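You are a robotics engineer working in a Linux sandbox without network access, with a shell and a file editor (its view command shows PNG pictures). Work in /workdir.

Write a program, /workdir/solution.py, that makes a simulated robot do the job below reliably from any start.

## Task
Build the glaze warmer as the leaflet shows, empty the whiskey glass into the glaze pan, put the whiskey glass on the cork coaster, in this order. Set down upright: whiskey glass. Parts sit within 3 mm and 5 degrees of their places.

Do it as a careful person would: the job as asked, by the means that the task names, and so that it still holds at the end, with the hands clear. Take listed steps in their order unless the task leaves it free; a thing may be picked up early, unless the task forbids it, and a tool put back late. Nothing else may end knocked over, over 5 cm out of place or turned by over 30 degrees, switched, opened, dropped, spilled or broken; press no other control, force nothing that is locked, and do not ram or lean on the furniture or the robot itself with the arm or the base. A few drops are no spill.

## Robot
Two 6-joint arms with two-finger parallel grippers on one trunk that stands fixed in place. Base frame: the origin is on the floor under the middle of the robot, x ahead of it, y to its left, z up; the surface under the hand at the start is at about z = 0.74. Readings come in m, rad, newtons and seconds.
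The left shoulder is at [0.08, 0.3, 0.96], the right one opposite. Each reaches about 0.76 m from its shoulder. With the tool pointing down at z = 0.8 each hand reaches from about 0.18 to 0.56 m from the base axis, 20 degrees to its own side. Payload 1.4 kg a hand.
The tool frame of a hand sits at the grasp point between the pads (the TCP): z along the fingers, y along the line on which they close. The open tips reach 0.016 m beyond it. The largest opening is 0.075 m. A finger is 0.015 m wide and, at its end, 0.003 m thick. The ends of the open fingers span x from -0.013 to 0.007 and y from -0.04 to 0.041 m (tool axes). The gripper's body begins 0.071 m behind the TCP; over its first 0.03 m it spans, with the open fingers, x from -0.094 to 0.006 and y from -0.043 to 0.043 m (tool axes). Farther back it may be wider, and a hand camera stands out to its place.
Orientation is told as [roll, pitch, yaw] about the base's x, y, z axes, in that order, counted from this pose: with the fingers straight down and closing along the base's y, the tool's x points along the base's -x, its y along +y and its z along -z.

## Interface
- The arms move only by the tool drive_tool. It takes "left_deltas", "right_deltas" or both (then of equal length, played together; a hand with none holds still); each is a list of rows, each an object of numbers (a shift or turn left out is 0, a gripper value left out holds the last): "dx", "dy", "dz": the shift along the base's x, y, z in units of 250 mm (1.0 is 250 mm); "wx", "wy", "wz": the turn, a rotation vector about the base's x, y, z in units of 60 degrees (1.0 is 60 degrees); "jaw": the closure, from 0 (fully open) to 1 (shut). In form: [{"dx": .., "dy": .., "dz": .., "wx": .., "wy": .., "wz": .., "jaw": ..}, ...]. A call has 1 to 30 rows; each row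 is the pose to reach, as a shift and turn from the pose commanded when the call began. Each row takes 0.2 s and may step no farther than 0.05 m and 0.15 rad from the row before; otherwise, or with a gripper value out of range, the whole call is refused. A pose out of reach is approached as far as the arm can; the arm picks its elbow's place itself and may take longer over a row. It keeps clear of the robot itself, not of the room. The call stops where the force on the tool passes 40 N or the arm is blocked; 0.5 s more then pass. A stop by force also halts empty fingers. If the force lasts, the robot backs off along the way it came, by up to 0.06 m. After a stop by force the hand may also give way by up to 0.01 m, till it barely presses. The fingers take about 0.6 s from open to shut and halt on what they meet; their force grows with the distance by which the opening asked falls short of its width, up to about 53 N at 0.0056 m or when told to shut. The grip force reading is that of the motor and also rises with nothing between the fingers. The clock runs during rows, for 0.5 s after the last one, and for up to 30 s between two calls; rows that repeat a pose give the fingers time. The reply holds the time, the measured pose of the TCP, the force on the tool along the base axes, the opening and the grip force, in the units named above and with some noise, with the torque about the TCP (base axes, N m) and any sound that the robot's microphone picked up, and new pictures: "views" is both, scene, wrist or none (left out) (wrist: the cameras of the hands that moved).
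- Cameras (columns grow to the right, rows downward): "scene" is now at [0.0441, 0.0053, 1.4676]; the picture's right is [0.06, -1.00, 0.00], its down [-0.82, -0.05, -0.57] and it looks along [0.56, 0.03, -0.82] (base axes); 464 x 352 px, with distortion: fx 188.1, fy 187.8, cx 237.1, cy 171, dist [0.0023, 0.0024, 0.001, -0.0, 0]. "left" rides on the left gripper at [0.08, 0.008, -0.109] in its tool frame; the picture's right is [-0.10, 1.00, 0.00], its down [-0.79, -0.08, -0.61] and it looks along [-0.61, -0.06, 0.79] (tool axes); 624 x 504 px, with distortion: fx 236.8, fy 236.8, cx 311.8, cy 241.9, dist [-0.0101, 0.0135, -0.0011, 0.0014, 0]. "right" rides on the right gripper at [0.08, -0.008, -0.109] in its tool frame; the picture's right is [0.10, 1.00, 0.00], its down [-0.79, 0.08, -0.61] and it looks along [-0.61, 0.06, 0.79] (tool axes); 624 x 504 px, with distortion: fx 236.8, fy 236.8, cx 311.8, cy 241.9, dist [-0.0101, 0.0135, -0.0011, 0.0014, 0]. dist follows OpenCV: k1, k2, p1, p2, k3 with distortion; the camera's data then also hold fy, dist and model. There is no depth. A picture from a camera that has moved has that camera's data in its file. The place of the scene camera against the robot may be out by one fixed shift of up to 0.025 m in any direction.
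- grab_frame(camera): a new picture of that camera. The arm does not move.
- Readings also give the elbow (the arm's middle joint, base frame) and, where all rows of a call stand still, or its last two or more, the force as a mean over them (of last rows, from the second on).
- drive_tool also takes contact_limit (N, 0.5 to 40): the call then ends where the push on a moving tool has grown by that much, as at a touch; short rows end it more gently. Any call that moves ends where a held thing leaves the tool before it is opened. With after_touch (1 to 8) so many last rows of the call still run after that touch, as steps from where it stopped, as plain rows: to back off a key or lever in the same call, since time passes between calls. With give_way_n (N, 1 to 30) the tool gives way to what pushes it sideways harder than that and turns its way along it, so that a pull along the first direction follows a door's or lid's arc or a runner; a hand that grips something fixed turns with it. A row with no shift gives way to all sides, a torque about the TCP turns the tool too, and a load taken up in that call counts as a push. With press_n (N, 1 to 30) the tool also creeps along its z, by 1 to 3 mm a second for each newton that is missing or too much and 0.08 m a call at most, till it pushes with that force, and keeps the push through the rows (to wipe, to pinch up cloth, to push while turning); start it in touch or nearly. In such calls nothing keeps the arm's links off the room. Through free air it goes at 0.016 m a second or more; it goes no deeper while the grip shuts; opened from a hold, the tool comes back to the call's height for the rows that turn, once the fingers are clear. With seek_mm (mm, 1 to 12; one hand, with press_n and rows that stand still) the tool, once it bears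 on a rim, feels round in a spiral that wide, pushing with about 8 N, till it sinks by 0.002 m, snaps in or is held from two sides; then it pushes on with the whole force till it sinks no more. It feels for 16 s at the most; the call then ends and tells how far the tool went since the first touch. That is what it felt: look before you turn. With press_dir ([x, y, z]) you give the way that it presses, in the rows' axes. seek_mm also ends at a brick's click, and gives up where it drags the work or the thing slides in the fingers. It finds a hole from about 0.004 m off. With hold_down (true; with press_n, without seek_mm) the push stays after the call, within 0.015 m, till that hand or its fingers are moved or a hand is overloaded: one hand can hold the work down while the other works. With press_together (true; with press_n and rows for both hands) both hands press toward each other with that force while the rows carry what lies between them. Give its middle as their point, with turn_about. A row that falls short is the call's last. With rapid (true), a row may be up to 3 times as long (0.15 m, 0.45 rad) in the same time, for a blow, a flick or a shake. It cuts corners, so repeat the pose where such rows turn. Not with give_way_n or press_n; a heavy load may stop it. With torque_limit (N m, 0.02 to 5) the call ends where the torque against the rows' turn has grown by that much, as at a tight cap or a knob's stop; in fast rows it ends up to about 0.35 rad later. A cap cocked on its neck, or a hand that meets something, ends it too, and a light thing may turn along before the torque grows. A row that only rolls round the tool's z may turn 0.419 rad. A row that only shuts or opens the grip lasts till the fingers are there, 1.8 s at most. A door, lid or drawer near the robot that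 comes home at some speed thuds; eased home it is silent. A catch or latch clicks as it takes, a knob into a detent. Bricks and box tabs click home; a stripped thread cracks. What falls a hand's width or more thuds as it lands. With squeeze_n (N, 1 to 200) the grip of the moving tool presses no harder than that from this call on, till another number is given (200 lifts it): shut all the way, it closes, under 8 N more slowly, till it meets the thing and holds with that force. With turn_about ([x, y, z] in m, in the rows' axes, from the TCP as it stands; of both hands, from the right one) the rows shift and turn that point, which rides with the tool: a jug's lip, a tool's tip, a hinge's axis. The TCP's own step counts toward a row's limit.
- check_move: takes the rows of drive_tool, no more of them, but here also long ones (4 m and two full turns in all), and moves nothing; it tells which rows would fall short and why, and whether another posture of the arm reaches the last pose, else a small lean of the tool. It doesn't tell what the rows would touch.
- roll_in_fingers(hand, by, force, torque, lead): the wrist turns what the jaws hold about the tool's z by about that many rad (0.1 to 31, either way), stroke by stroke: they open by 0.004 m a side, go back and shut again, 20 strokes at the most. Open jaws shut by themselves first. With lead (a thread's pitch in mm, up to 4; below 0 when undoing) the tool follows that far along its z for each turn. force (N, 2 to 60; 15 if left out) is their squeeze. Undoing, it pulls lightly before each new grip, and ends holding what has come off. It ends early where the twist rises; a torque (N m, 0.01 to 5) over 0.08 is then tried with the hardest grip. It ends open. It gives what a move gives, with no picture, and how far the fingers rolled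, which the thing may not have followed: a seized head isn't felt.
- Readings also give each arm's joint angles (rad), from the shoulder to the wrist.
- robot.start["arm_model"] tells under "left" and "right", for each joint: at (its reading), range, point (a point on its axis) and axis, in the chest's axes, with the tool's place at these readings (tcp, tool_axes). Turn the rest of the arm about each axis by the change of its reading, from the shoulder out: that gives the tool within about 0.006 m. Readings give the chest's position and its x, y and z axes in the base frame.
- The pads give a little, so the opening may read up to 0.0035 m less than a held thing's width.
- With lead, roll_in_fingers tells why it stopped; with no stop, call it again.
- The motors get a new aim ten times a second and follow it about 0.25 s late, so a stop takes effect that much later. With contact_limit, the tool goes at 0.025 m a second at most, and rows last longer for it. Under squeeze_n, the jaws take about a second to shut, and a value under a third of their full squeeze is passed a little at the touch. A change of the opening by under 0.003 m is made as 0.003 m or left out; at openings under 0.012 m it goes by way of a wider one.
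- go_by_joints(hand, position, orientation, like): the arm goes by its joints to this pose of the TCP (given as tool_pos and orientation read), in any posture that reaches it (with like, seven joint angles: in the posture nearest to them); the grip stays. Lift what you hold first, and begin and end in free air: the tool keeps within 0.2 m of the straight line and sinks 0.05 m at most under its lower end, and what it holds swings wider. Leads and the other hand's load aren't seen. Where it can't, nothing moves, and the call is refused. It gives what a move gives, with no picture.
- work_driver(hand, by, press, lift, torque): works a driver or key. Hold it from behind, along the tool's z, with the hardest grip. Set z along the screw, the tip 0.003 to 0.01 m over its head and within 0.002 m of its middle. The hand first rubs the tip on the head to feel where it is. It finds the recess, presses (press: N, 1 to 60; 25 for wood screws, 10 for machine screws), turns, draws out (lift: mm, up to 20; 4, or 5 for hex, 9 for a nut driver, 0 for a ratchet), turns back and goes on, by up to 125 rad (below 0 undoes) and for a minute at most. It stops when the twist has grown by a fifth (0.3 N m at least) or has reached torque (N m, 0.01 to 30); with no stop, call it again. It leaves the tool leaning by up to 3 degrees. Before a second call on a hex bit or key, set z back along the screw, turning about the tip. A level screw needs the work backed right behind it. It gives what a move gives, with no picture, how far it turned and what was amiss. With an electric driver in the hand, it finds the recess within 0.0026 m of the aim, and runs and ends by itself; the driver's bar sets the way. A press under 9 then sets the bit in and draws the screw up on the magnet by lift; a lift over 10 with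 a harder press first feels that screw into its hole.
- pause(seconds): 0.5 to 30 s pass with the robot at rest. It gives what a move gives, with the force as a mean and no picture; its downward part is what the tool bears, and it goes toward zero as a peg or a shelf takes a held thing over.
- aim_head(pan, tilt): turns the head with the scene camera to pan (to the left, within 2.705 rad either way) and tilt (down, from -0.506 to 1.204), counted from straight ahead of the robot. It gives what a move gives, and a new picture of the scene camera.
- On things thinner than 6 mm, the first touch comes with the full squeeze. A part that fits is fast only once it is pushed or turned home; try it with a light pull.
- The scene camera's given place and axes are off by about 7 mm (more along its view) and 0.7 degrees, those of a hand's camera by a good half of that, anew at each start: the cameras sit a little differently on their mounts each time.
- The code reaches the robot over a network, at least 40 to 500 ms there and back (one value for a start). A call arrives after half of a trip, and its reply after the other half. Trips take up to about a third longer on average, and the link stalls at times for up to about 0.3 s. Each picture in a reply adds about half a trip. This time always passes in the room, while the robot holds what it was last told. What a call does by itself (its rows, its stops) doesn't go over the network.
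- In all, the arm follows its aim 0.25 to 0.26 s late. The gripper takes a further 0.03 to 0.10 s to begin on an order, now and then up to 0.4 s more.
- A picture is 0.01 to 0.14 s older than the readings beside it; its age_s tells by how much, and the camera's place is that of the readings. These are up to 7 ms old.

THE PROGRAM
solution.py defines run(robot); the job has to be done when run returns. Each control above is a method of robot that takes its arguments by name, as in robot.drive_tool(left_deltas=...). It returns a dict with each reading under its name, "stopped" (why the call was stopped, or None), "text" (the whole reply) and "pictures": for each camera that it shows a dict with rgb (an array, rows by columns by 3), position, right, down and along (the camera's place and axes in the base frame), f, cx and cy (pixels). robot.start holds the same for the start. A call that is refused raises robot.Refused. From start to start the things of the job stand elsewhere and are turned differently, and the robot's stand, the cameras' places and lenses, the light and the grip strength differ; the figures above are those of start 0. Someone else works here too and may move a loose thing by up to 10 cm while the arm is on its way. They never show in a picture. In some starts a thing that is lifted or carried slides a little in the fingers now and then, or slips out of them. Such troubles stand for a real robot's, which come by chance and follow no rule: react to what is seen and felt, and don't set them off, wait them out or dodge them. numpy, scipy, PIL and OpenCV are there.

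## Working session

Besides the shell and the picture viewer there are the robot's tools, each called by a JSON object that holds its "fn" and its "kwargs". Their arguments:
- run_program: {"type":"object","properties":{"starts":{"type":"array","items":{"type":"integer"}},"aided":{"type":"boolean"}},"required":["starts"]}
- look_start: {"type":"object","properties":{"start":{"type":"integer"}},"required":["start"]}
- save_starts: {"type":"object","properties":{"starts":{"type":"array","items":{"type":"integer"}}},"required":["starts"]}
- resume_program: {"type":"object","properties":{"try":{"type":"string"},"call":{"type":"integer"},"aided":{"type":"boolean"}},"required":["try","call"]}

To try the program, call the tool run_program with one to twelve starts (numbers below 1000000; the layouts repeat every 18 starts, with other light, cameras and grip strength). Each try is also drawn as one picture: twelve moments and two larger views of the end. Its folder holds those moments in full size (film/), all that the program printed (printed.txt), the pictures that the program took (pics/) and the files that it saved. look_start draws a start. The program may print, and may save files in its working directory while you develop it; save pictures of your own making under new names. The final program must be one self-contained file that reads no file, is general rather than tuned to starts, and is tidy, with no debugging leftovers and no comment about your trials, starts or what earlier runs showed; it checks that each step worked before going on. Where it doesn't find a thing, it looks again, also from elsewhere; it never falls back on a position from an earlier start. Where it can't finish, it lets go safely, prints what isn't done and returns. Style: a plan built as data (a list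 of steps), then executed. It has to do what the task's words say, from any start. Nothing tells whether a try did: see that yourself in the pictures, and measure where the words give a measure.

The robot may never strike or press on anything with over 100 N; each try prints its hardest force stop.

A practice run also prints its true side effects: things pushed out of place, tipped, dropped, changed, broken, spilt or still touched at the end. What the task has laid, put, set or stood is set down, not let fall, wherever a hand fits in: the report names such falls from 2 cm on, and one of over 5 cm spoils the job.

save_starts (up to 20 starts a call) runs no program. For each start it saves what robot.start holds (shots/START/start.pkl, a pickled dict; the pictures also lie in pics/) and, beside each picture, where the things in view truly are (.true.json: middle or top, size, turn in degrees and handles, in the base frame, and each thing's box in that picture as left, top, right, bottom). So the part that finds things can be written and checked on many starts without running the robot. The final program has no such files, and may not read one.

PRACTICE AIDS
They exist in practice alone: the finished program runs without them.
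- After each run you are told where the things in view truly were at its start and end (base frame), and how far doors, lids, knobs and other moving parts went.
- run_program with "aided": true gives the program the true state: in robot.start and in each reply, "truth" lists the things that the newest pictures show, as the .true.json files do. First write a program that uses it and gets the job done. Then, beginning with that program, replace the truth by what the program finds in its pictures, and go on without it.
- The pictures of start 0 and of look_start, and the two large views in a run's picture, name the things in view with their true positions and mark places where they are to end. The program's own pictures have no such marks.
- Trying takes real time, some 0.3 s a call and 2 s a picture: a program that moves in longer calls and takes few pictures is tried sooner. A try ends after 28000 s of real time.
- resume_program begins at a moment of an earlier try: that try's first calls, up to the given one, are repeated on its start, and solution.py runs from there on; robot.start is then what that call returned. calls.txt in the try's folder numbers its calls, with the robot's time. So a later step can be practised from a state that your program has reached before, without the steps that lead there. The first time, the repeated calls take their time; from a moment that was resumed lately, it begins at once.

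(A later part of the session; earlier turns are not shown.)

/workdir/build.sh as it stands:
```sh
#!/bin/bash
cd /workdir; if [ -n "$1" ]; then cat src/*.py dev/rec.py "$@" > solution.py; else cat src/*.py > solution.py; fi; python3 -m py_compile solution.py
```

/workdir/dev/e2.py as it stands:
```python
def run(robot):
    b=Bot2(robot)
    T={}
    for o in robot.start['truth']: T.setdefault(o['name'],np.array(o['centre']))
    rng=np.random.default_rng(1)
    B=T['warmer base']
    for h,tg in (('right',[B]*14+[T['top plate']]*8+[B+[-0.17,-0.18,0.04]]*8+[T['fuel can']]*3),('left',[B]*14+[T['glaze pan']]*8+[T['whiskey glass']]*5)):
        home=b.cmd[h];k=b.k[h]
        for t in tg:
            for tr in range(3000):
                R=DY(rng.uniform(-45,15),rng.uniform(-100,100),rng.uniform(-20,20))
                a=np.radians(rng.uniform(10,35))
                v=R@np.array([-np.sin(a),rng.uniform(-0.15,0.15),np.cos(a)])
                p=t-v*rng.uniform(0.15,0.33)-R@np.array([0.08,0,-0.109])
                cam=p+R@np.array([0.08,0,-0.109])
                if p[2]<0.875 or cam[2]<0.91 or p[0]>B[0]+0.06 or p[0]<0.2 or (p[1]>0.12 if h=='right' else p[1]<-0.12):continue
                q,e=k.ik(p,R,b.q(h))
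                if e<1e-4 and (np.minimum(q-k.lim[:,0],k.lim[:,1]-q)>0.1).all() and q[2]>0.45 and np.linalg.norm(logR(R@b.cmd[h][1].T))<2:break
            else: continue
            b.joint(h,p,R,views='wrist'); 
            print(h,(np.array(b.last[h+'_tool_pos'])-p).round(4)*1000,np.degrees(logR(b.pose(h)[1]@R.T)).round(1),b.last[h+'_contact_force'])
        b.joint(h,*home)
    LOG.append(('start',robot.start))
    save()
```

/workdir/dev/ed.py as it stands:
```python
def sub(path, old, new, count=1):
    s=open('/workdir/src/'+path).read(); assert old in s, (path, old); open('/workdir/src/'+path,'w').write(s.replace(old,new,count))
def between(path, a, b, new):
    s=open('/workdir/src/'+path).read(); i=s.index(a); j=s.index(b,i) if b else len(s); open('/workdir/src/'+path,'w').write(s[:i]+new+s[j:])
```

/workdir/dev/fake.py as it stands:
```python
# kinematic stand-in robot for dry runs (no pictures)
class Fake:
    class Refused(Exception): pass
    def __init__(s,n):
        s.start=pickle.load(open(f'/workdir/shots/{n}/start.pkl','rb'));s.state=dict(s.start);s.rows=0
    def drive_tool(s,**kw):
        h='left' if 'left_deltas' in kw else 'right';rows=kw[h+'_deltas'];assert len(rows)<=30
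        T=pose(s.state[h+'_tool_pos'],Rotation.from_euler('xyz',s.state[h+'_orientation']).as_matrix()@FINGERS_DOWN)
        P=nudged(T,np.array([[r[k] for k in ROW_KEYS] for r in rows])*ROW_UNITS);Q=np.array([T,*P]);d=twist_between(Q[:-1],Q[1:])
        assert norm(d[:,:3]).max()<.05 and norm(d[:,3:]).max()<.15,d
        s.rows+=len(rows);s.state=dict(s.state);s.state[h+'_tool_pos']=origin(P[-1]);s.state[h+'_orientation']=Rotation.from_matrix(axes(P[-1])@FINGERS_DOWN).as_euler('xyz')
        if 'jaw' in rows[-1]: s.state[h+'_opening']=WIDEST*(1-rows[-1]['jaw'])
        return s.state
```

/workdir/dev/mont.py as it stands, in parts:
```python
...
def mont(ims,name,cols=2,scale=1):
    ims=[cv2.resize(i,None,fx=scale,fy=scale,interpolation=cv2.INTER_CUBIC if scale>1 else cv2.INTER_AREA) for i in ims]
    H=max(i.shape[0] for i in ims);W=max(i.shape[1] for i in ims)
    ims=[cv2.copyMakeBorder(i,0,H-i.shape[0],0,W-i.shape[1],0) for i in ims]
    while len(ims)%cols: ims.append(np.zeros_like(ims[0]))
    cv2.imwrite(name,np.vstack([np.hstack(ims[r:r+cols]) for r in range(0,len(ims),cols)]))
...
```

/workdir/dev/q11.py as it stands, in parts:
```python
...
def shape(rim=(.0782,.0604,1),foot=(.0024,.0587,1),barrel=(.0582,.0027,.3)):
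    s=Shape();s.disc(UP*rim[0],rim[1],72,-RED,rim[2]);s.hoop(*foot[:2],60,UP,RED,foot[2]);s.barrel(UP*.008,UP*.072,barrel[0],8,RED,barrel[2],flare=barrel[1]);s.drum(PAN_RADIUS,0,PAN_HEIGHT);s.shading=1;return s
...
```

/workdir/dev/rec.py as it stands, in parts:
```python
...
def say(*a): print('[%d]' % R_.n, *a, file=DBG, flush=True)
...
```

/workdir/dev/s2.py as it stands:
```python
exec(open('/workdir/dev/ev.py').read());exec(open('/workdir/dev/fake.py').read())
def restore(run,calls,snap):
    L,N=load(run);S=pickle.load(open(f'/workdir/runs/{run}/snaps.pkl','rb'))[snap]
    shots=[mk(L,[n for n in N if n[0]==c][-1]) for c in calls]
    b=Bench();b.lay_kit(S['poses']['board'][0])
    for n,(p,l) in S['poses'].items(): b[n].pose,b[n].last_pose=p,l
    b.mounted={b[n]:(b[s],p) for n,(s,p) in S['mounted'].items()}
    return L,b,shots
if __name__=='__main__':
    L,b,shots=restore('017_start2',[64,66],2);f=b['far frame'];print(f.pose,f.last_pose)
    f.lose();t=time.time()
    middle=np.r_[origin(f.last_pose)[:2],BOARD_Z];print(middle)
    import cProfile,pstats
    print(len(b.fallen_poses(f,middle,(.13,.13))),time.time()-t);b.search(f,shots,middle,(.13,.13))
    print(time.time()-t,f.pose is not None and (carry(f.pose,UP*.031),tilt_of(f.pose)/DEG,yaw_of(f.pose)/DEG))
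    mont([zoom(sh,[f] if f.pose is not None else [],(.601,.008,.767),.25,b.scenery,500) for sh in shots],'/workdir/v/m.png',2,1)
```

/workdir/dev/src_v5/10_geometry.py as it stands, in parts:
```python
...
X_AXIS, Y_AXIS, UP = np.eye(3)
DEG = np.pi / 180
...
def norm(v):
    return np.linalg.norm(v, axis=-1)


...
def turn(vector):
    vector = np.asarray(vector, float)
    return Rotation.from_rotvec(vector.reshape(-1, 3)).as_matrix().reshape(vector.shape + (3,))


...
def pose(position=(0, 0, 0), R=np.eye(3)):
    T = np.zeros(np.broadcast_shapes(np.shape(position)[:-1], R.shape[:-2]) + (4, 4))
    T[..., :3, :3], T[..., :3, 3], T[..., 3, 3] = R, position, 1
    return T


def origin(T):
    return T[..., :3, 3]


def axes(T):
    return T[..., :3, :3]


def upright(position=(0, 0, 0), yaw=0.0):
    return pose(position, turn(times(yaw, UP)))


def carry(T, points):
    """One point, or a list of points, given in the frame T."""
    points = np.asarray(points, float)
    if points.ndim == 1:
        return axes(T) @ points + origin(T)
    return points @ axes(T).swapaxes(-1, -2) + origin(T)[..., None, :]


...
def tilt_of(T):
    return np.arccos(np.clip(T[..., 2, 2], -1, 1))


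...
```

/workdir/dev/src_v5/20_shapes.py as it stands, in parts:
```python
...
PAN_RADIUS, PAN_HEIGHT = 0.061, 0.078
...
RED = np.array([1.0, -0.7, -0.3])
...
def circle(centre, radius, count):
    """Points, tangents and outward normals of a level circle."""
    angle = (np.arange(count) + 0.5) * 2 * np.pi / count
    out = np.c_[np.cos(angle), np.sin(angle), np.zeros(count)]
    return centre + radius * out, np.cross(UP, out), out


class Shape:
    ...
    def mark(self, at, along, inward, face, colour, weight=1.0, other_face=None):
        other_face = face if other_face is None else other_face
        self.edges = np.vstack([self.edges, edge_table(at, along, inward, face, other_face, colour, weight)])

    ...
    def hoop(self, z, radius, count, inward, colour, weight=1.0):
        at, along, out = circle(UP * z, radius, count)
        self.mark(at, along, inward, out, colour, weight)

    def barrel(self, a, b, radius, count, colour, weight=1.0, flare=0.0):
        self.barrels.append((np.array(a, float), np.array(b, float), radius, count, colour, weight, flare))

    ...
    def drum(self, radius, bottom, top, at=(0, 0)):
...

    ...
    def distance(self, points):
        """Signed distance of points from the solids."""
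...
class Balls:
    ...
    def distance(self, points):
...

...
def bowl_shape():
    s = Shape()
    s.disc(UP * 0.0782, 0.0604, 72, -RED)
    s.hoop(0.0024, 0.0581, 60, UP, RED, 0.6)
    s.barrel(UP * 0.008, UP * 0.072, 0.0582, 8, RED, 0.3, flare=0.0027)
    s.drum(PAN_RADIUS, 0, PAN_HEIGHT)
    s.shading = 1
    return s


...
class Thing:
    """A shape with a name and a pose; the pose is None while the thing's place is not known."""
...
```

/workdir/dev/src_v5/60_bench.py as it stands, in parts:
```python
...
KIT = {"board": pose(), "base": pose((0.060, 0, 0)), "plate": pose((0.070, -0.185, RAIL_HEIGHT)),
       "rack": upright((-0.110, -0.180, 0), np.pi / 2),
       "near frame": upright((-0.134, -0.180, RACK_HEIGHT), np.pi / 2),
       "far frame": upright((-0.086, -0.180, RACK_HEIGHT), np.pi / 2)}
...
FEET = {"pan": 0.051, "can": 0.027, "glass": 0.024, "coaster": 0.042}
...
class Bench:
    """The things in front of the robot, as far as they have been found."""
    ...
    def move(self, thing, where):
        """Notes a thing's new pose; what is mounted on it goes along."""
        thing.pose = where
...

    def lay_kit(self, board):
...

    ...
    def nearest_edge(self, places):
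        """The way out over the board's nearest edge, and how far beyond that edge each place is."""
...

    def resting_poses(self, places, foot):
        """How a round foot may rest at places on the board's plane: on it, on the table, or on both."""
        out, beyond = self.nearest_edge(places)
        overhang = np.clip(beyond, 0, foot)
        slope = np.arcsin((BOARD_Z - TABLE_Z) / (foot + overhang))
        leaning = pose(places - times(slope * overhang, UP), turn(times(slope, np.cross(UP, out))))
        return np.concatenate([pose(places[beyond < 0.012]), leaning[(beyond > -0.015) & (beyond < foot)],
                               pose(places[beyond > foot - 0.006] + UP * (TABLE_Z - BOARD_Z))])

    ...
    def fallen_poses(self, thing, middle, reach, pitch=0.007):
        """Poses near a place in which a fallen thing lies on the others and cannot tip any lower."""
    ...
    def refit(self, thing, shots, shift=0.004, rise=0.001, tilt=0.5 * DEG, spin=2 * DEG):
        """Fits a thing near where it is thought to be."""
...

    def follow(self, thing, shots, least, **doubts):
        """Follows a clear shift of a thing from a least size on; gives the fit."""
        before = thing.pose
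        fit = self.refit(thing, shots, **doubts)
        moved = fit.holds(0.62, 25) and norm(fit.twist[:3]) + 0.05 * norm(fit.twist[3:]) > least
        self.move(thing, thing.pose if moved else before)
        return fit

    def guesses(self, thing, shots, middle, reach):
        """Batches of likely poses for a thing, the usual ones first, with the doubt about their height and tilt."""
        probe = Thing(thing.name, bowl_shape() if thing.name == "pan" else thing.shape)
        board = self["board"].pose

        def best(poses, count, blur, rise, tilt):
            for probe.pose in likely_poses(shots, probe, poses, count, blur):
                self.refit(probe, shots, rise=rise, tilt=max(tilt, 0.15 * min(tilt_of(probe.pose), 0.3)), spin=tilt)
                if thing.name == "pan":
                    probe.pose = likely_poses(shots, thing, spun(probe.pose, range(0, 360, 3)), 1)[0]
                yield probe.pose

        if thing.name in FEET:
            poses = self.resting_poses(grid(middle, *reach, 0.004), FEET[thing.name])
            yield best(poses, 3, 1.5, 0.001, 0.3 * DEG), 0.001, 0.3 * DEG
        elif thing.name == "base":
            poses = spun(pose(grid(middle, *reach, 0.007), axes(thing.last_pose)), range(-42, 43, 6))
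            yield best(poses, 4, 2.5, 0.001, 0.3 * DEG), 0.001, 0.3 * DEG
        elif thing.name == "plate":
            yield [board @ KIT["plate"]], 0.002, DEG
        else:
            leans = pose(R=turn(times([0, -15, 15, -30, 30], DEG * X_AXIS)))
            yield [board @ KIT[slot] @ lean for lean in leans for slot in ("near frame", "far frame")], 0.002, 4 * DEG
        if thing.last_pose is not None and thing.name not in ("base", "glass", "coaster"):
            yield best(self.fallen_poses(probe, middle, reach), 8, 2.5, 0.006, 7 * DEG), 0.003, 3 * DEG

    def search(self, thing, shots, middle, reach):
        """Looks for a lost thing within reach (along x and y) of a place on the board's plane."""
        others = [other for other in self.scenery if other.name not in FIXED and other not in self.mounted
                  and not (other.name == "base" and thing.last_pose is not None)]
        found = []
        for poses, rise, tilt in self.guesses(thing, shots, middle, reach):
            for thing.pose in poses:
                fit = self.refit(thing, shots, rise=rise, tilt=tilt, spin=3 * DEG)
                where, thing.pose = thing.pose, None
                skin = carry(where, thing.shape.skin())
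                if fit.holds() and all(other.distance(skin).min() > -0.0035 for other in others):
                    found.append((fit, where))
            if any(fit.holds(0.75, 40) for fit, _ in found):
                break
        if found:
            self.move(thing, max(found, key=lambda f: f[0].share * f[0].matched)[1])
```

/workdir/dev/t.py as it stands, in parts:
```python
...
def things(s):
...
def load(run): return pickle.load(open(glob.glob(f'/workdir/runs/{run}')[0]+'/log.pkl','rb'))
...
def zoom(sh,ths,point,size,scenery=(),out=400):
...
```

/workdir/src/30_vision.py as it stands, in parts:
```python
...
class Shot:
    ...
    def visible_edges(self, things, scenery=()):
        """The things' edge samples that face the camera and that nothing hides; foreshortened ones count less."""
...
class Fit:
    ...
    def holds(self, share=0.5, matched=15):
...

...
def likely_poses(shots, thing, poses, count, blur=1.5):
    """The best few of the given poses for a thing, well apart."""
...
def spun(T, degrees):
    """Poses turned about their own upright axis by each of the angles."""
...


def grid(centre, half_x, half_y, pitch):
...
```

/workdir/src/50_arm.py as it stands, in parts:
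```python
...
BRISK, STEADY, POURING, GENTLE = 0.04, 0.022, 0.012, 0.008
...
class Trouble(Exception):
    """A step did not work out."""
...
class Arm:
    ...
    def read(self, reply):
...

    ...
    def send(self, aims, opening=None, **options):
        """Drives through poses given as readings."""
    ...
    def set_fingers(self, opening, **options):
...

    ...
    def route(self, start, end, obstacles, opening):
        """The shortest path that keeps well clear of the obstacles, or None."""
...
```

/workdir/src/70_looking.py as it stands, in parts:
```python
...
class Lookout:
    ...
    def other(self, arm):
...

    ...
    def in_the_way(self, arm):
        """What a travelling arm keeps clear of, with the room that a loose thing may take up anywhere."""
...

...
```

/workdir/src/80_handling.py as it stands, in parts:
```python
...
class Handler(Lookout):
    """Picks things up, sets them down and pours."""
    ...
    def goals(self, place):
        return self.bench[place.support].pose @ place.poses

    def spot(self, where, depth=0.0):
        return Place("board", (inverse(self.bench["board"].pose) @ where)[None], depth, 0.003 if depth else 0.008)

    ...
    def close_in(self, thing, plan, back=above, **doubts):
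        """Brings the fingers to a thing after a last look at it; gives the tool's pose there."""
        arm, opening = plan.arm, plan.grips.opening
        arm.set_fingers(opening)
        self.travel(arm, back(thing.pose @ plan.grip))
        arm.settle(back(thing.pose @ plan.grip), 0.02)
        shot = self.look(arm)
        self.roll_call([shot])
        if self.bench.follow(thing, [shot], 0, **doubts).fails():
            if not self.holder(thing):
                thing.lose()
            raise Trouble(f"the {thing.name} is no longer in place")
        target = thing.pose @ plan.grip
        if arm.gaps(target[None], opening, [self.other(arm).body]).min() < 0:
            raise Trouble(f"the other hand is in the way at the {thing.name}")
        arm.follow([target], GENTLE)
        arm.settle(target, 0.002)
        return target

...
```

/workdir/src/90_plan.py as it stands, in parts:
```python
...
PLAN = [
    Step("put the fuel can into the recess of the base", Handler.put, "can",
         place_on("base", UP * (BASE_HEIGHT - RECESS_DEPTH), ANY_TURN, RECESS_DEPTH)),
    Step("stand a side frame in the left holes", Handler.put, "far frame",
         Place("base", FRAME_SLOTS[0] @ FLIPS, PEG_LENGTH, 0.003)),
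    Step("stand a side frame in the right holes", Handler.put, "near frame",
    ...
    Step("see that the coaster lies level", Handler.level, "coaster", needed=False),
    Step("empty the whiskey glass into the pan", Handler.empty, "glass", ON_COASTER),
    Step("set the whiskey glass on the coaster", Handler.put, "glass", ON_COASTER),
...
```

```bash
cd /workdir && export OMP_NUM_THREADS=1 OPENBLAS_NUM_THREADS=1; python3 - <<'E'
exec(open('/workdir/dev/ed.py').read())
between('20_shapes.py','    s.hoop(0.0024, 0.0581','    return s\n\n\ndef pan_shape','''    at, along, out = circle(UP * 0.0779, 0.0608, 72)
    s.mark(at, along, -UP, out, RED, 1.0, 0.08 * out - UP)
    s.hoop(0.0024, 0.0587, 60, UP, RED)
    s.barrel(UP * 0.008, UP * 0.072, 0.0582, 8, RED, 0.3, flare=0.0027)
    s.drum(0.0597, 0, 0.04)
    s.drum(PAN_RADIUS, 0.04, PAN_HEIGHT)
    s.shading = 2
''')
between('60_bench.py','    def follow(self, thing, shots, least','    def guesses','''    def follow(self, thing, shots, least=0.0, **doubts):
        """Follows a thing that has shifted, from a least size on only where that fits clearly better; gives the fit."""
        before = thing.pose
        fit = self.refit(thing, shots, **doubts)
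        after, thing.pose = thing.pose, before
        moved = fit.holds(0.62, 25) and norm(fit.twist[:3]) + 0.05 * norm(fit.twist[3:]) > least
        if moved and least:
            moved = fit.share > self.refit(thing, shots, 0.0002, 0.0002, 0.05 * DEG, 0.1 * DEG).share + 0.15
        self.move(thing, after if moved else before)
        return fit

''')
sub('80_handling.py','self.bench.follow(thing, [shot], 0, **doubts)','self.bench.follow(thing, [shot], **doubts)')
E
cat > dev/s3.py <<'E'
__name__='x';exec(open('/workdir/dev/s2.py').read())
L,b,shots=restore('018_start72',[5,7,9,12,14,16,19,21],1)
c=b['coaster'];middle=carry(b['board'].pose,(-0.03,0.03,0))
_r=Bench.refit
def r(s,t,*a,**k):
    f=_r(s,t,*a,**k);print(t.position,round(tilt_of(t.pose)/DEG),'%.2f of %.0f'%(f.share,f.in_view));return f
Bench.refit=r
b.search(c,shots[:5],middle,(.24,.36));print(c.pose)
c.pose=upright((.294-.008,.284-.008,.752));b.refit(c,shots)
mont([zoom(sh,[c],c.position,.2,b.scenery,300) for sh in shots],'/workdir/v/m.png',4,1)
E
python3 dev/s3.py
```

```text
[0.6298 0.0346 0.7467] 12 0.45 of 207
[0.6291 0.0339 0.7468] 12 0.47 of 207
[0.6309 0.0609 0.7467] 11 0.44 of 220
[0.6307 0.061  0.7467] 11 0.44 of 220
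[0.6321 0.1267 0.7472] 12 0.48 of 170
[0.6315 0.1269 0.7469] 12 0.47 of 175
None
[0.2907 0.2756 0.7524] 0 0.89 of 224
```

View /workdir/v/m.png

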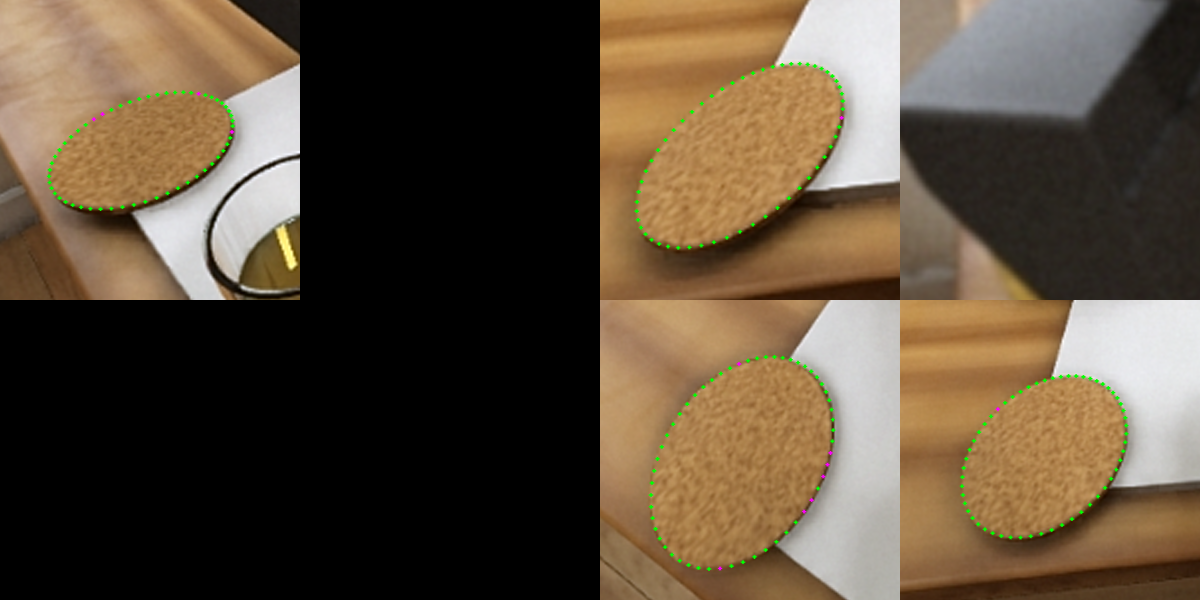

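```bash
cd /workdir && export OMP_NUM_THREADS=1 OPENBLAS_NUM_THREADS=1; python3 - <<'E'
exec(open('/workdir/dev/ed.py').read())
sub('60_bench.py','yield best(poses, 3, 1.5, 0.001, 0.3 * DEG), 0.001, 0.3 * DEG','yield best(poses, 12, 1.5, 0.001, 0.3 * DEG), 0.001, 0.3 * DEG')
between('60_bench.py','        found = []\n        for poses, rise, tilt in self.guesses','        if found:','''        found = []
        for number, (thing.pose, rise, tilt) in enumerate(self.guesses(thing, shots, middle, reach)):
            fit = self.refit(thing, shots, rise=rise, tilt=tilt, spin=3 * DEG)
            where, thing.pose = thing.pose, None
            skin = carry(where, thing.shape.skin())
            if fit.holds(0.57) and all(other.distance(skin).min() > -0.0035 for other in others):
                found.append((fit, where))
            if number > 0 and any(fit.holds(0.75, 40) for fit, _ in found):
                break
''')
between('60_bench.py','    def guesses(self','    def search(','''    def guesses(self, thing, shots, middle, reach):
        """Likely poses for a thing, the usual ones first, each with the doubt about its height and tilt."""
        probe = Thing(thing.name, bowl_shape() if thing.name == "pan" else thing.shape)
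        board = self["board"].pose

        def best(poses, count, blur, rise, tilt):
            for probe.pose in likely_poses(shots, probe, poses, count, blur):
                self.refit(probe, shots, rise=rise, tilt=max(tilt, 0.15 * min(tilt_of(probe.pose), 0.3)), spin=tilt)
                if thing.name == "pan":
                    probe.pose = likely_poses(shots, thing, spun(probe.pose, range(0, 360, 3)), 1)[0]
                yield probe.pose, min(rise, 0.003), min(tilt, 3 * DEG)

        if thing.name in FEET:
            yield from best(self.resting_poses(grid(middle, *reach, 0.004), FEET[thing.name]), 12, 1.5, 0.001, 0.3 * DEG)
        elif thing.name == "base":
            poses = spun(pose(grid(middle, *reach, 0.007), axes(thing.last_pose)), range(-42, 43, 6))
            yield from best(poses, 4, 2.5, 0.001, 0.3 * DEG)
        elif thing.name == "plate":
            yield from [(board @ KIT["plate"], 0.002, tilt * DEG) for tilt in (0.3, 3)]
        else:
            for lean, slot in itertools.product((0, -15, 15, -30, 30), ("near frame", "far frame")):
                yield board @ KIT[slot] @ pose(R=turn(lean * DEG * X_AXIS)), 0.002, 4 * DEG
        if thing.last_pose is not None and thing.name not in ("base", "glass", "coaster"):
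            yield from best(self.fallen_poses(probe, middle, reach), 8, 2.5, 0.006, 7 * DEG)

''')
E
cat > dev/s4.py <<'E'
__name__='x';exec(open('/workdir/dev/s2.py').read())
_r=Bench.refit;log=[]
def r(s,t,*a,**k):
    f=_r(s,t,*a,**k)
    if t in s.things.values(): log.append((t.position,f))
    return f
Bench.refit=r
for d in eval(sys.argv[1]):
    L,N=load(d);calls=sorted({n[0] for n in N if n[1]=='camera'})[:5]
    L,b,shots=restore(d,calls,0);middle=carry(b['board'].pose,(-0.03,0.03,0));o=[];t=time.time()
    for th in b.lost:
        log.clear();b.search(th,shots,middle,(.24,.36))
        if th.pose is None: o.append(th.name+' NONE');continue
        near=[norm(p-th.position)<.015 for p,f in log]
        o.append('%s #%d %.2f/%.0f (%.2f)'%(th.name,near.index(True),max(f.share for (p,f),k in zip(log,near) if k),max(f.in_view for (p,f),k in zip(log,near) if k),max([0]+[f.share for (p,f),k in zip(log,near) if not k])))
    print(d,' '.join(o),round(time.time()-t),flush=True)
E
python3 dev/s4.py "['018_start%d'%s for s in (72,73,75,77,78,79,80,84)]" > /tmp/a.txt & python3 dev/s4.py "['017_start%d'%s for s in (2,4,8,12,13,14,15,17)]" > /tmp/b.txt; wait; cat /tmp/a.txt /tmp/b.txt
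```

```text
018_start72 can #0 0.72/164 (0.24) pan #0 0.93/291 (0.00) glass #0 0.86/209 (0.29) coaster #8 0.92/112 (0.51) 34
018_start73 can #0 0.81/190 (0.23) pan #0 0.83/381 (0.22) glass #0 0.78/310 (0.20) coaster #0 0.83/169 (0.61) 29
018_start75 can #0 0.73/169 (0.21) pan #0 0.86/303 (0.20) glass #0 0.62/348 (0.55) coaster #0 0.87/168 (0.57) 40
018_start77 can #0 0.66/236 (0.32) pan #0 0.82/337 (0.17) glass #0 0.75/265 (0.51) coaster #0 0.78/168 (0.58) 26
018_start78 can #0 0.72/227 (0.23) pan #0 0.89/396 (0.00) glass #0 0.72/264 (0.31) coaster #0 0.83/142 (0.48) 26
018_start79 can #0 0.80/203 (0.24) pan #0 0.91/374 (0.00) glass #0 0.78/371 (0.46) coaster #0 0.92/165 (0.50) 17
018_start80 can #0 0.78/146 (0.27) pan #0 0.87/350 (0.18) glass #0 0.85/308 (0.27) coaster #0 0.80/136 (0.46) 16
018_start84 can #0 0.87/135 (0.17) pan #0 0.89/362 (0.00) glass #0 0.76/331 (0.23) coaster #0 0.91/171 (0.43) 17
017_start2 can #0 0.81/121 (0.27) pan #0 0.89/436 (0.00) glass #0 0.79/254 (0.32) coaster #3 0.92/121 (0.55) 22
017_start4 can #0 0.80/112 (0.23) pan #0 0.90/291 (0.00) glass #1 0.78/241 (0.38) coaster #0 0.87/124 (0.51) 30
017_start8 can #0 0.81/171 (0.24) pan #0 0.88/383 (0.00) glass #0 0.76/380 (0.41) coaster #2 0.85/129 (0.48) 31
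017_start12 can #0 0.76/155 (0.26) pan #0 0.86/464 (0.00) glass #0 0.75/276 (0.35) coaster #0 0.94/138 (0.42) 33
017_start13 can #0 0.82/130 (0.25) pan #0 0.89/340 (0.20) glass #0 0.82/292 (0.33) coaster #0 0.94/168 (0.77) 17
017_start14 can #0 0.85/131 (0.21) pan #0 0.92/332 (0.00) glass #0 0.84/274 (0.37) coaster #0 0.88/169 (0.51) 18
017_start15 can #0 0.75/182 (0.25) pan #0 0.84/537 (0.00) glass #0 0.81/264 (0.28) coaster #0 0.89/183 (0.54) 19
017_start17 can #0 0.72/166 (0.29) pan #0 0.92/454 (0.00) glass #0 0.71/381 (0.51) coaster #0 0.85/204 (0.50) 26
```

```bash
cd /workdir && export OMP_NUM_THREADS=1 OPENBLAS_NUM_THREADS=1; cat > dev/s5.py <<'E'
__name__='x';exec(open('/workdir/dev/s2.py').read())
_r=Bench.refit;log=[]
def r(s,t,*a,**k):
    f=_r(s,t,*a,**k)
    if t in s.things.values(): log.append((t.pose,f))
    return f
Bench.refit=r;ims=[]
for d in eval(sys.argv[1]):
    L,N=load(d);calls=sorted({n[0] for n in N if n[1]=='camera'})[:5]
    L,b,shots=restore(d,calls,1);middle=carry(b['board'].pose,(-0.03,0.03,0));th=b['coaster'];th.pose=None
    b.lay_kit(b['board'].pose);P=[n for n in N if n[0]>calls[-1]][0][4]
    for n in ('can','pan','glass'): b[n].pose=P[n]
    log.clear();b.search(th,shots,middle,(.24,.36));T=th.pose
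    Q,f=max([x for x in log if norm(origin(x[0])-origin(T))>.015],key=lambda x:x[1].share);print(d,origin(T),origin(Q),f.share,f.in_view)
    for th.pose in (Q,T):
        vis=sorted(shots,key=lambda s:-len(s.visible_edges([th],b.scenery)))[:2]
        ims+=[zoom(sh,[th],th.position,.16,b.scenery,300) for sh in vis]
mont(ims,'/workdir/v/m.png',4,1)
E
python3 dev/s5.py "['017_start13','018_start73','018_start77','018_start72']"
```

```text
017_start13 [0.3244 0.1501 0.7523] [ 0.3382 -0.2436  0.7517] 0.7677655432239995 24.0
018_start73 [0.4208 0.1069 0.752 ] [ 0.7124 -0.1595  0.7521] 0.6067851608989909 180.94893405493647
018_start77 [0.3653 0.1999 0.7511] [ 0.6545 -0.0441  0.7514] 0.5772883490917441 169.1581423748505
018_start72 [0.2907 0.2755 0.7527] [ 0.6272 -0.0307  0.7472] 0.5116337936181347 202.56985761345132
```

View /workdir/v/m.png

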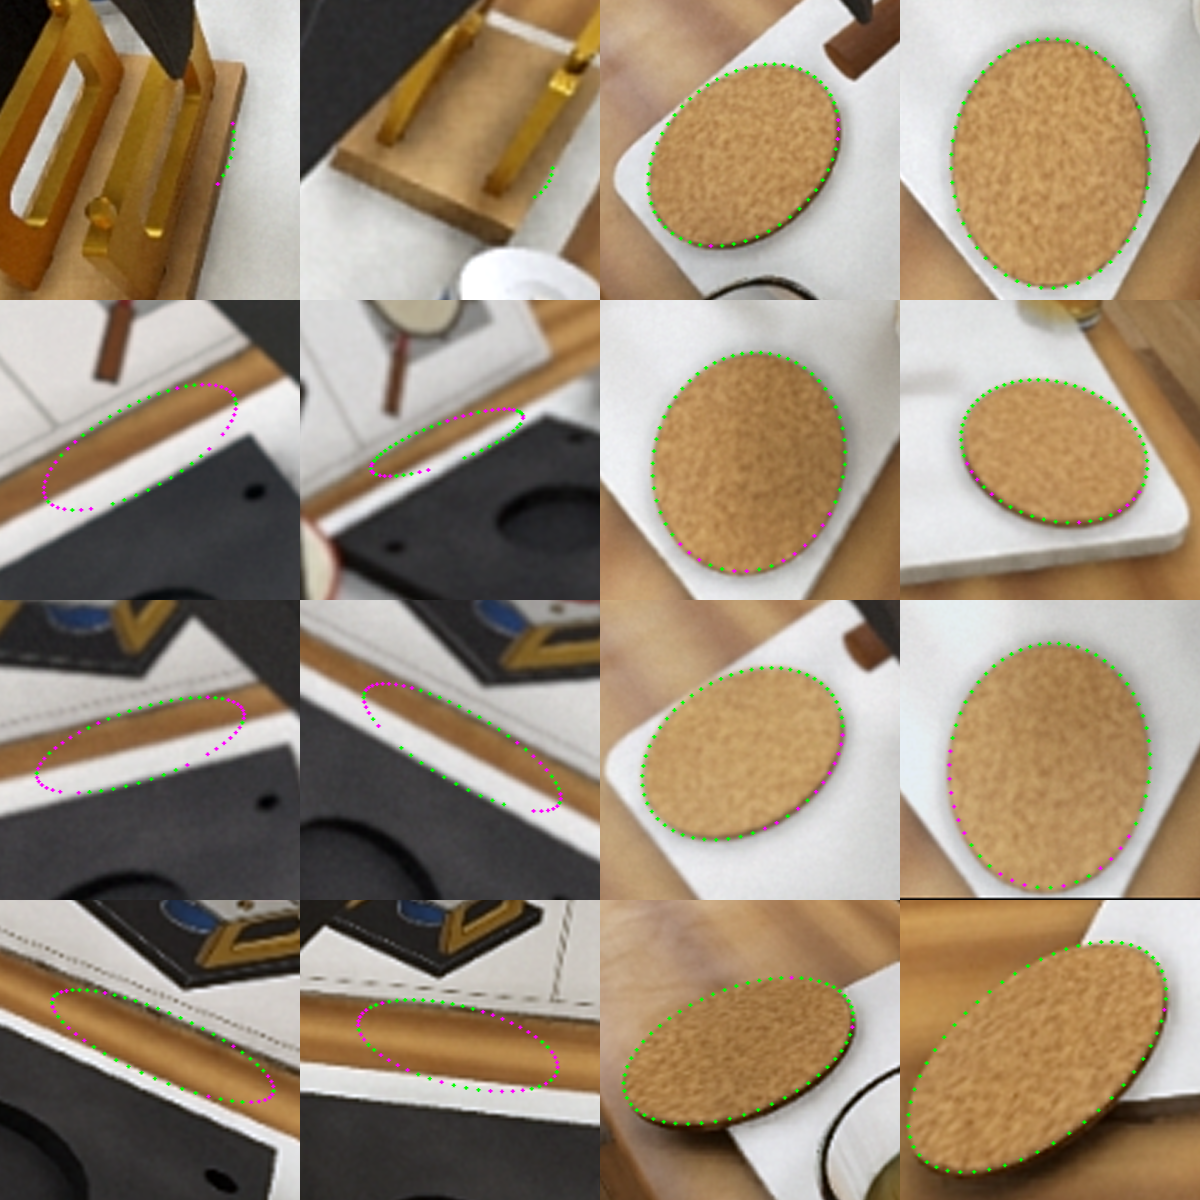

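```bash
cd /workdir && export OMP_NUM_THREADS=1 OPENBLAS_NUM_THREADS=1; python3 - <<'E'
exec(open('/workdir/dev/ed.py').read())
sub('60_bench.py','''        out, beyond = self.nearest_edge(places)
        overhang =''','''        places = places[np.minimum(self.leaflet.distance(places), self["rack"].distance(places)) > foot - 0.01]
        out, beyond = self.nearest_edge(places)
        overhang =''')
sub('60_bench.py','''            yield from best(self.resting_poses(grid(middle, *reach, 0.004), FEET[thing.name]), 12, 1.5, 0.001, 0.3 * DEG)
''','''            poses = self.resting_poses(grid(middle, *reach, 0.004), FEET[thing.name])
            yield from best(poses, 8, 1.5, 0.001, 0.3 * DEG)
''')
E
python3 dev/s4.py "['018_start%d'%s for s in (72,73,75,77,78,79,80,84)]" > /tmp/a.txt & python3 dev/s4.py "['017_start%d'%s for s in (2,4,8,12,13,14,15,17)]" > /tmp/b.txt; wait; cat /tmp/a.txt /tmp/b.txt | sed 's/can.*glass/glass/'
```

```text
018_start72 glass #0 0.86/209 (0.29) coaster #0 0.92/112 (0.41) 13
018_start73 glass #0 0.78/310 (0.20) coaster #0 0.83/169 (0.34) 13
018_start75 glass #0 0.62/348 (0.41) coaster #0 0.87/168 (0.42) 16
018_start77 glass #0 0.75/265 (0.51) coaster #0 0.78/168 (0.82) 15
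018_start78 glass #0 0.72/264 (0.35) coaster #0 0.83/142 (0.70) 17
018_start79 glass #0 0.78/371 (0.41) coaster #0 0.92/165 (0.52) 13
018_start80 glass #0 0.85/308 (0.27) coaster #0 0.80/136 (0.78) 12
018_start84 glass #0 0.76/331 (0.23) coaster #0 0.91/171 (0.25) 13
017_start2 glass #0 0.79/254 (0.32) coaster #0 0.92/121 (0.44) 13
017_start4 glass #1 0.78/241 (0.38) coaster #0 0.87/124 (0.34) 11
017_start8 glass #0 0.76/380 (0.41) coaster #0 0.85/129 (0.41) 13
017_start12 glass #0 0.75/276 (0.39) coaster #0 0.94/138 (0.24) 15
017_start13 glass #0 0.82/292 (0.33) coaster #0 0.94/168 (0.53) 12
017_start14 glass #0 0.84/274 (0.40) coaster #0 0.88/169 (0.41) 13
017_start15 glass #0 0.81/264 (0.28) coaster #0 0.89/183 (0.89) 14
017_start17 glass #0 0.71/381 (0.43) coaster #0 0.85/204 (0.86) 19
```

```bash
cd /workdir && export OMP_NUM_THREADS=1 OPENBLAS_NUM_THREADS=1; python3 dev/s5.py "['017_start15','017_start17','018_start77','018_start80']" ; python3 - <<'E'
exec(open('/workdir/dev/ed.py').read())
sub('60_bench.py','fit.holds(0.57) and','fit.holds(0.57, 35) and')
sub('60_bench.py','fit.holds(0.75, 40)','fit.holds(0.72, 60)')
E
./build.sh dev/full.py
```

```text
017_start15 [0.3777 0.2273 0.7523] [0.5836 0.1966 0.7516] 0.8509377973862032 73.80400658778784
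017_start17 [0.2423 0.2284 0.7524] [0.4476 0.1923 0.7509] 0.9011672960094359 62.813333537749145
018_start77 [0.3653 0.1999 0.7511] [0.539  0.1453 0.7518] 0.7197855710363625 37.0
018_start80 [0.3084 0.2051 0.7505] [0.4982 0.0936 0.7517] 0.7853597097212305 38.0
```

```bash
cd /workdir && python3 - <<'E'
import json
T={}
for s in range(18):
    o={t['name']:t['centre'] for t in json.load(open(f'shots/{s}/pics/000_scene.true.json'))['things']}
    T[s]=o['warmer base'][:2]+o['whiskey glass'][:2]
open('dev/inject.py','w').write('''
LAYOUTS = %r
def layout_of(start):
    o = {t['name']: t['centre'] for t in start['truth']}
    return min(LAYOUTS, key=lambda s: norm(np.array(LAYOUTS[s]) - (o['warmer base'][:2] + o['whiskey glass'][:2])))
FAULT = []
_travel = Handler.travel
def travel_(self, arm, target):
    if FAULT and arm.load and arm.load.name == FAULT[0]:
        path = arm.route(arm.tool, target, self.in_the_way(arm), arm.opening); k = max(2, int(FAULT[1] * len(path))); FAULT.clear()
        arm.follow(path[1:k], STEADY); say('INJECT drop at', arm.load.position)
        arm.set_fingers(arm.grips.opening); arm.send([arm.aim] * 3); arm.set_fingers(0)
        raise Trouble('dropped on purpose')
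    _travel(self, arm, target)
Handler.travel = travel_
_run2 = run
def run(robot):
    f = FAULTS.get(layout_of(robot.start))
    if f:
        FAULT.extend(f); del PLAN[1 + [s.thing for s in PLAN].index(f[0]):]
        if len(f) > 2: del PLAN[:-1]
    _run2(robot)
''' % T)
E
cat > dev/faults.py <<'E'
FAULTS = {0: ('far frame', .5, 1), 4: ('far frame', .3, 1), 5: ('far frame', 1.0), 6: ('near frame', .6, 1), 3: ('can', .7), 11: ('plate', .8)}
E
./build.sh dev/full.py dev/faults.py dev/inject.py
```

```text
(no output)
```

{"fn": "run_program", "kwargs": {"starts": [80,73,83,72,76,77,78,75], "aided": true}}

```text
start 80: the program ran to its end; ended at 632 s after 240 calls; force stops 0; side effects: none; picture: runs/019_start80/film.png
truly, at the start (base frame, m): fuel can middle [0.287, -0.152, 0.772], turned 171.0 degrees; side frame middle [0.308, -0.265, 0.797], turned 0.0 degrees; side frame middle [0.356, -0.265, 0.797], turned 0.0 degrees; top plate middle [0.512, -0.27, 0.774], turned -90.0 degrees; glaze pan middle [0.468, 0.1, 0.794], turned -180.0 degrees; whiskey glass middle [0.316, 0.06, 0.792], turned -179.0 degrees; cork coaster middle [0.304, 0.203, 0.753], turned 0.0 degrees; white prep board middle [0.442, -0.085, 0.754], turned -90.0 degrees; warmer base middle [0.502, -0.085, 0.76], turned -90.0 degrees; glaze warmer leaflet middle [0.768, -0.063, 0.873], turned -101.0 degrees
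truly, at the end (base frame, m): side frame middle [0.502, -0.145, 0.8], turned -90.0 degrees; side frame middle [0.502, -0.025, 0.8], turned -90.0 degrees; top plate middle [0.502, -0.085, 0.837], turned -90.0 degrees; glaze pan middle [0.471, -0.054, 0.877], turned 134.0 degrees; whiskey glass middle [0.304, 0.18, 0.798], turned -178.0 degrees; cork coaster middle [0.304, 0.18, 0.755], turned 0.0 degrees
calls 240 sim time 632.4 cpu 50.0

start 73: the program ran to its end; ended at 268 s after 83 calls; force stops 0; side effects: none; picture: runs/019_start73/film.png
truly, at the start (base frame, m): fuel can middle [0.39, -0.183, 0.772], turned -121.0 degrees; side frame middle [0.408, -0.315, 0.797], turned 0.0 degrees; side frame middle [0.456, -0.315, 0.797], turned 0.0 degrees; top plate middle [0.612, -0.32, 0.774], turned -90.0 degrees; glaze pan middle [0.568, 0.05, 0.794], turned -180.0 degrees; whiskey glass middle [0.379, -0.008, 0.792], turned -100.0 degrees; cork coaster middle [0.42, 0.097, 0.755], turned -90.0 degrees; white prep board middle [0.542, -0.135, 0.754], turned -90.0 degrees; warmer base middle [0.602, -0.135, 0.76], turned -90.0 degrees
truly, at the end (base frame, m): fuel can middle [0.603, -0.135, 0.778], turned -121.0 degrees; side frame middle [0.397, -0.315, 0.797], turned 0.0 degrees; side frame middle [0.429, -0.314, 0.79], turned 0.0 degrees; top plate middle [0.612, -0.32, 0.774], turned -90.0 degrees; glaze pan middle [0.568, 0.05, 0.794], turned -180.0 degrees; whiskey glass middle [0.379, -0.008, 0.792], turned -100.0 degrees; cork coaster middle [0.42, 0.097, 0.755], turned -90.0 degrees
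   [57] STOPPED stopped in row 8 (right hand): the held thing left the tool; the commanded pose is now the measured one
Trouble trying to stand a side frame in the left holes: [57] the right hand was stopped: stopped in row 8 (right hand): the held thing left the tool; the commanded pose is now the measured one
   [76] STOPPED stopped in row 5 (right hand): the held thing left the tool; the commanded pose is now the measured one
Trouble trying to stand a side frame in the left holes: [76] the right hand was stopped: stopped in row 5 (right hand): the held thing left the tool; the commanded pose is now the measured one
Trouble trying to stand a side frame in the left holes: [82] no hand can take the far frame where it has to go
Trouble trying to stand a side frame in the left holes: [82] no hand can take the far frame where it has to go
Trouble trying to stand a side frame in the left holes: [82] no hand can take the far frame where it has to go
Trouble trying to stand a side frame in the left holes: [82] no hand can take the far frame where it has to go
Not done: stand a side frame in the left holes
Not done: stand a side frame in the right holes
Not done: lay the top plate on the frames' pegs
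Not done: set the pan between the plate's pins, handle to the near left
Not done: see that the coaster lies level
Not done: empty the whiskey glass into the pan
Not done: set the whiskey glass on the coaster
calls 83 sim time 267.5 cpu 97.2

start 83: the program ran to its end; ended at 578 s after 170 calls; force stops 0; side effects: none; picture: runs/019_start83/film.png
truly, at the start (base frame, m): fuel can middle [0.298, -0.167, 0.772], turned 94.0 degrees; side frame middle [0.308, -0.265, 0.797], turned 0.0 degrees; side frame middle [0.356, -0.265, 0.797], turned 0.0 degrees; top plate middle [0.512, -0.27, 0.774], turned -90.0 degrees; glaze pan middle [0.468, 0.1, 0.794], turned -180.0 degrees; whiskey glass middle [0.327, 0.015, 0.792], turned -90.0 degrees; cork coaster middle [0.287, 0.112, 0.755], turned -70.0 degrees; white prep board middle [0.442, -0.085, 0.754], turned -90.0 degrees; warmer base middle [0.502, -0.085, 0.76], turned -90.0 degrees; glaze warmer leaflet middle [0.743, -0.085, 0.873], turned -88.0 degrees
truly, at the end (base frame, m): fuel can middle [0.503, -0.086, 0.778], turned 92.0 degrees; side frame middle [0.502, -0.152, 0.8], turned -90.0 degrees; side frame middle [0.502, -0.017, 0.801], turned -90.0 degrees; top plate middle [0.494, -0.09, 0.818], turned -90.0 degrees; glaze pan middle [0.468, 0.1, 0.794], turned 180.0 degrees; whiskey glass middle [0.327, 0.015, 0.792], turned -90.0 degrees; cork coaster middle [0.287, 0.112, 0.755], turned -70.0 degrees
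Trouble trying to put the fuel can into the recess of the base: [16] no longer in place: near frame
Trouble trying to lay the top plate on the frames' pegs: [139] dropped on purpose
Trouble trying to lay the top plate on the frames' pegs: [164] not found: plate
Trouble trying to lay the top plate on the frames' pegs: [169] no hand can take the plate where it has to go
Trouble trying to lay the top plate on the frames' pegs: [169] no hand can take the plate where it has to go
Trouble trying to lay the top plate on the frames' pegs: [169] no hand can take the plate where it has to go
Trouble trying to lay the top plate on the frames' pegs: [169] no hand can take the plate where it has to go
Not done: lay the top plate on the frames' pegs
calls 170 sim time 577.8 cpu 376.8

start 72: the program ran to its end; ended at 877 s after 154 calls; force stops 0; side effects: none; picture: runs/019_start72/film.png
truly, at the start (base frame, m): fuel can middle [0.361, -0.005, 0.772], turned -108.0 degrees; side frame middle [0.308, -0.165, 0.797], turned 0.0 degrees; side frame middle [0.356, -0.165, 0.797], turned 0.0 degrees; top plate middle [0.512, -0.17, 0.774], turned -90.0 degrees; glaze pan middle [0.482, 0.343, 0.784], turned 85.0 degrees; whiskey glass middle [0.303, 0.127, 0.792], turned -143.0 degrees; cork coaster middle [0.294, 0.284, 0.755], turned 160.0 degrees; warmer base middle [0.502, 0.015, 0.76], turned -90.0 degrees; white prep board middle [0.442, 0.015, 0.754], turned -90.0 degrees
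truly, at the end (base frame, m): fuel can middle [0.308, 0.004, 0.772], turned -100.0 degrees; side frame middle [0.308, -0.165, 0.797], turned 0.0 degrees; side frame middle [0.362, 0.056, 0.756], turned -21.0 degrees; top plate middle [0.512, -0.17, 0.774], turned -90.0 degrees; glaze pan middle [0.482, 0.343, 0.784], turned 85.0 degrees; whiskey glass middle [0.303, 0.127, 0.792], turned -143.0 degrees; cork coaster middle [0.294, 0.284, 0.755], turned 160.0 degrees
Trouble trying to stand a side frame in the left holes: [31] dropped on purpose
Trouble trying to stand a side frame in the left holes: [57] not found: far frame
Trouble trying to stand a side frame in the left holes: [81] not found: far frame
Trouble trying to stand a side frame in the left holes: [105] not found: far frame
Trouble trying to stand a side frame in the left holes: [129] not found: far frame
Trouble trying to stand a side frame in the left holes: [153] not found: far frame
Not done: stand a side frame in the left holes
calls 154 sim time 876.5 cpu 2837.0

start 76: the program ran to its end; ended at 244 s after 85 calls; force stops 0; side effects: none; picture: runs/019_start76/film.png
truly, at the start (base frame, m): fuel can middle [0.291, -0.041, 0.772], turned 88.0 degrees; side frame middle [0.308, -0.265, 0.797], turned 0.0 degrees; side frame middle [0.356, -0.265, 0.797], turned 0.0 degrees; top plate middle [0.512, -0.27, 0.774], turned -90.0 degrees; glaze pan middle [0.468, 0.1, 0.794], turned -180.0 degrees; whiskey glass middle [0.275, 0.059, 0.792], turned -56.0 degrees; cork coaster middle [0.287, 0.166, 0.755], turned -3.0 degrees; white prep board middle [0.442, -0.085, 0.754], turned -90.0 degrees; warmer base middle [0.502, -0.085, 0.76], turned -90.0 degrees;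 glaze warmer leaflet middle [0.748, -0.128, 0.873], turned -91.0 degrees
truly, at the end (base frame, m): fuel can middle [0.291, -0.041, 0.772], turned 88.0 degrees; side frame middle [0.308, -0.265, 0.797], turned 0.0 degrees; side frame middle [0.502, -0.024, 0.8], turned 90.0 degrees; top plate middle [0.513, -0.27, 0.774], turned -90.0 degrees; glaze pan middle [0.468, 0.1, 0.794], turned -180.0 degrees; whiskey glass middle [0.275, 0.059, 0.792], turned -56.0 degrees; cork coaster middle [0.287, 0.166, 0.755], turned -3.0 degrees
Trouble trying to stand a side frame in the left holes: [30] dropped on purpose
calls 85 sim time 243.7 cpu 58.2

start 77: the program ran to its end; ended at 222 s after 69 calls; force stops 0; side effects: none; picture: runs/019_start77/film.png
truly, at the start (base frame, m): fuel can middle [0.427, 0.018, 0.772], turned 92.0 degrees; side frame middle [0.358, -0.215, 0.797], turned 0.0 degrees; side frame middle [0.406, -0.215, 0.797], turned 0.0 degrees; top plate middle [0.562, -0.22, 0.774], turned -90.0 degrees; glaze pan middle [0.518, 0.15, 0.794], turned -180.0 degrees; whiskey glass middle [0.338, 0.044, 0.792], turned 82.0 degrees; cork coaster middle [0.37, 0.197, 0.755], turned -90.0 degrees; white prep board middle [0.492, -0.035, 0.754], turned -90.0 degrees; warmer base middle [0.552, -0.035, 0.76], turned -90.0 degrees
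truly, at the end (base frame, m): fuel can middle [0.552, -0.035, 0.778], turned 72.0 degrees; side frame middle [0.358, -0.215, 0.797], turned 0.0 degrees; side frame middle [0.54, 0.054, 0.768], turned 90.0 degrees; top plate middle [0.562, -0.22, 0.774], turned -90.0 degrees; glaze pan middle [0.517, 0.151, 0.794], turned -180.0 degrees; whiskey glass middle [0.338, 0.044, 0.792], turned 82.0 degrees; cork coaster middle [0.37, 0.197, 0.755], turned -90.0 degrees
Trouble trying to stand a side frame in the left holes: [61] dropped on purpose
Trouble trying to stand a side frame in the left holes: [68] no hand can take the far frame where it has to go
Trouble trying to stand a side frame in the left holes: [68] no hand can take the far frame where it has to go
Trouble trying to stand a side frame in the left holes: [68] no hand can take the far frame where it has to go
Trouble trying to stand a side frame in the left holes: [68] no hand can take the far frame where it has to go
Trouble trying to stand a side frame in the left holes: [68] no hand can take the far frame where it has to go
Not done: stand a side frame in the left holes
calls 69 sim time 221.9 cpu 59.9

start 78: the program ran to its end; ended at 199 s after 67 calls; force stops 0; side effects: none; picture: runs/019_start78/film.png
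truly, at the start (base frame, m): fuel can middle [0.308, -0.004, 0.772], turned 0.0 degrees; side frame middle [0.308, -0.215, 0.797], turned 0.0 degrees; side frame middle [0.356, -0.215, 0.797], turned 0.0 degrees; top plate middle [0.512, -0.22, 0.774], turned -90.0 degrees; glaze pan middle [0.5, 0.223, 0.794], turned 100.0 degrees; whiskey glass middle [0.366, 0.109, 0.792], turned -37.0 degrees; cork coaster middle [0.339, 0.23, 0.755], turned 143.0 degrees; white prep board middle [0.442, -0.035, 0.754], turned -90.0 degrees; warmer base middle [0.502, -0.035, 0.76], turned -90.0 degrees
truly, at the end (base frame, m): fuel can middle [0.308, -0.004, 0.772], turned 0.0 degrees; side frame middle [0.501, -0.095, 0.8], turned -90.0 degrees; side frame middle [0.356, -0.215, 0.797], turned 0.0 degrees; top plate middle [0.512, -0.22, 0.774], turned -90.0 degrees; glaze pan middle [0.5, 0.223, 0.794], turned 100.0 degrees; whiskey glass middle [0.366, 0.109, 0.792], turned -37.0 degrees; cork coaster middle [0.339, 0.23, 0.755], turned 143.0 degrees
Trouble trying to stand a side frame in the right holes: [30] dropped on purpose
calls 67 sim time 198.6 cpu 52.4

start 75: the program ran to its end; ended at 212 s after 72 calls; force stops 0; side effects: none; picture: runs/019_start75/film.png
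truly, at the start (base frame, m): fuel can middle [0.329, -0.084, 0.772], turned 12.0 degrees; side frame middle [0.358, -0.215, 0.797], turned 0.0 degrees; side frame middle [0.406, -0.215, 0.797], turned 0.0 degrees; top plate middle [0.562, -0.22, 0.774], turned -90.0 degrees; glaze pan middle [0.496, 0.193, 0.794], turned -89.0 degrees; whiskey glass middle [0.423, -0.052, 0.792], turned -24.0 degrees; cork coaster middle [0.37, 0.197, 0.755], turned -90.0 degrees; white prep board middle [0.492, -0.035, 0.754], turned -90.0 degrees; warmer base middle [0.552, -0.035, 0.76], turned -90.0 degrees
truly, at the end (base frame, m): fuel can middle [0.552, -0.035, 0.778], turned -19.0 degrees; side frame middle [0.358, -0.215, 0.797], turned 0.0 degrees; side frame middle [0.406, -0.215, 0.797], turned 0.0 degrees; top plate middle [0.562, -0.22, 0.774], turned -90.0 degrees; glaze pan middle [0.496, 0.193, 0.794], turned -89.0 degrees; whiskey glass middle [0.423, -0.052, 0.792], turned -24.0 degrees; cork coaster middle [0.37, 0.197, 0.755], turned -90.0 degrees
Trouble trying to put the fuel can into the recess of the base: [31] dropped on purpose
calls 72 sim time 211.4 cpu 33.6
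```

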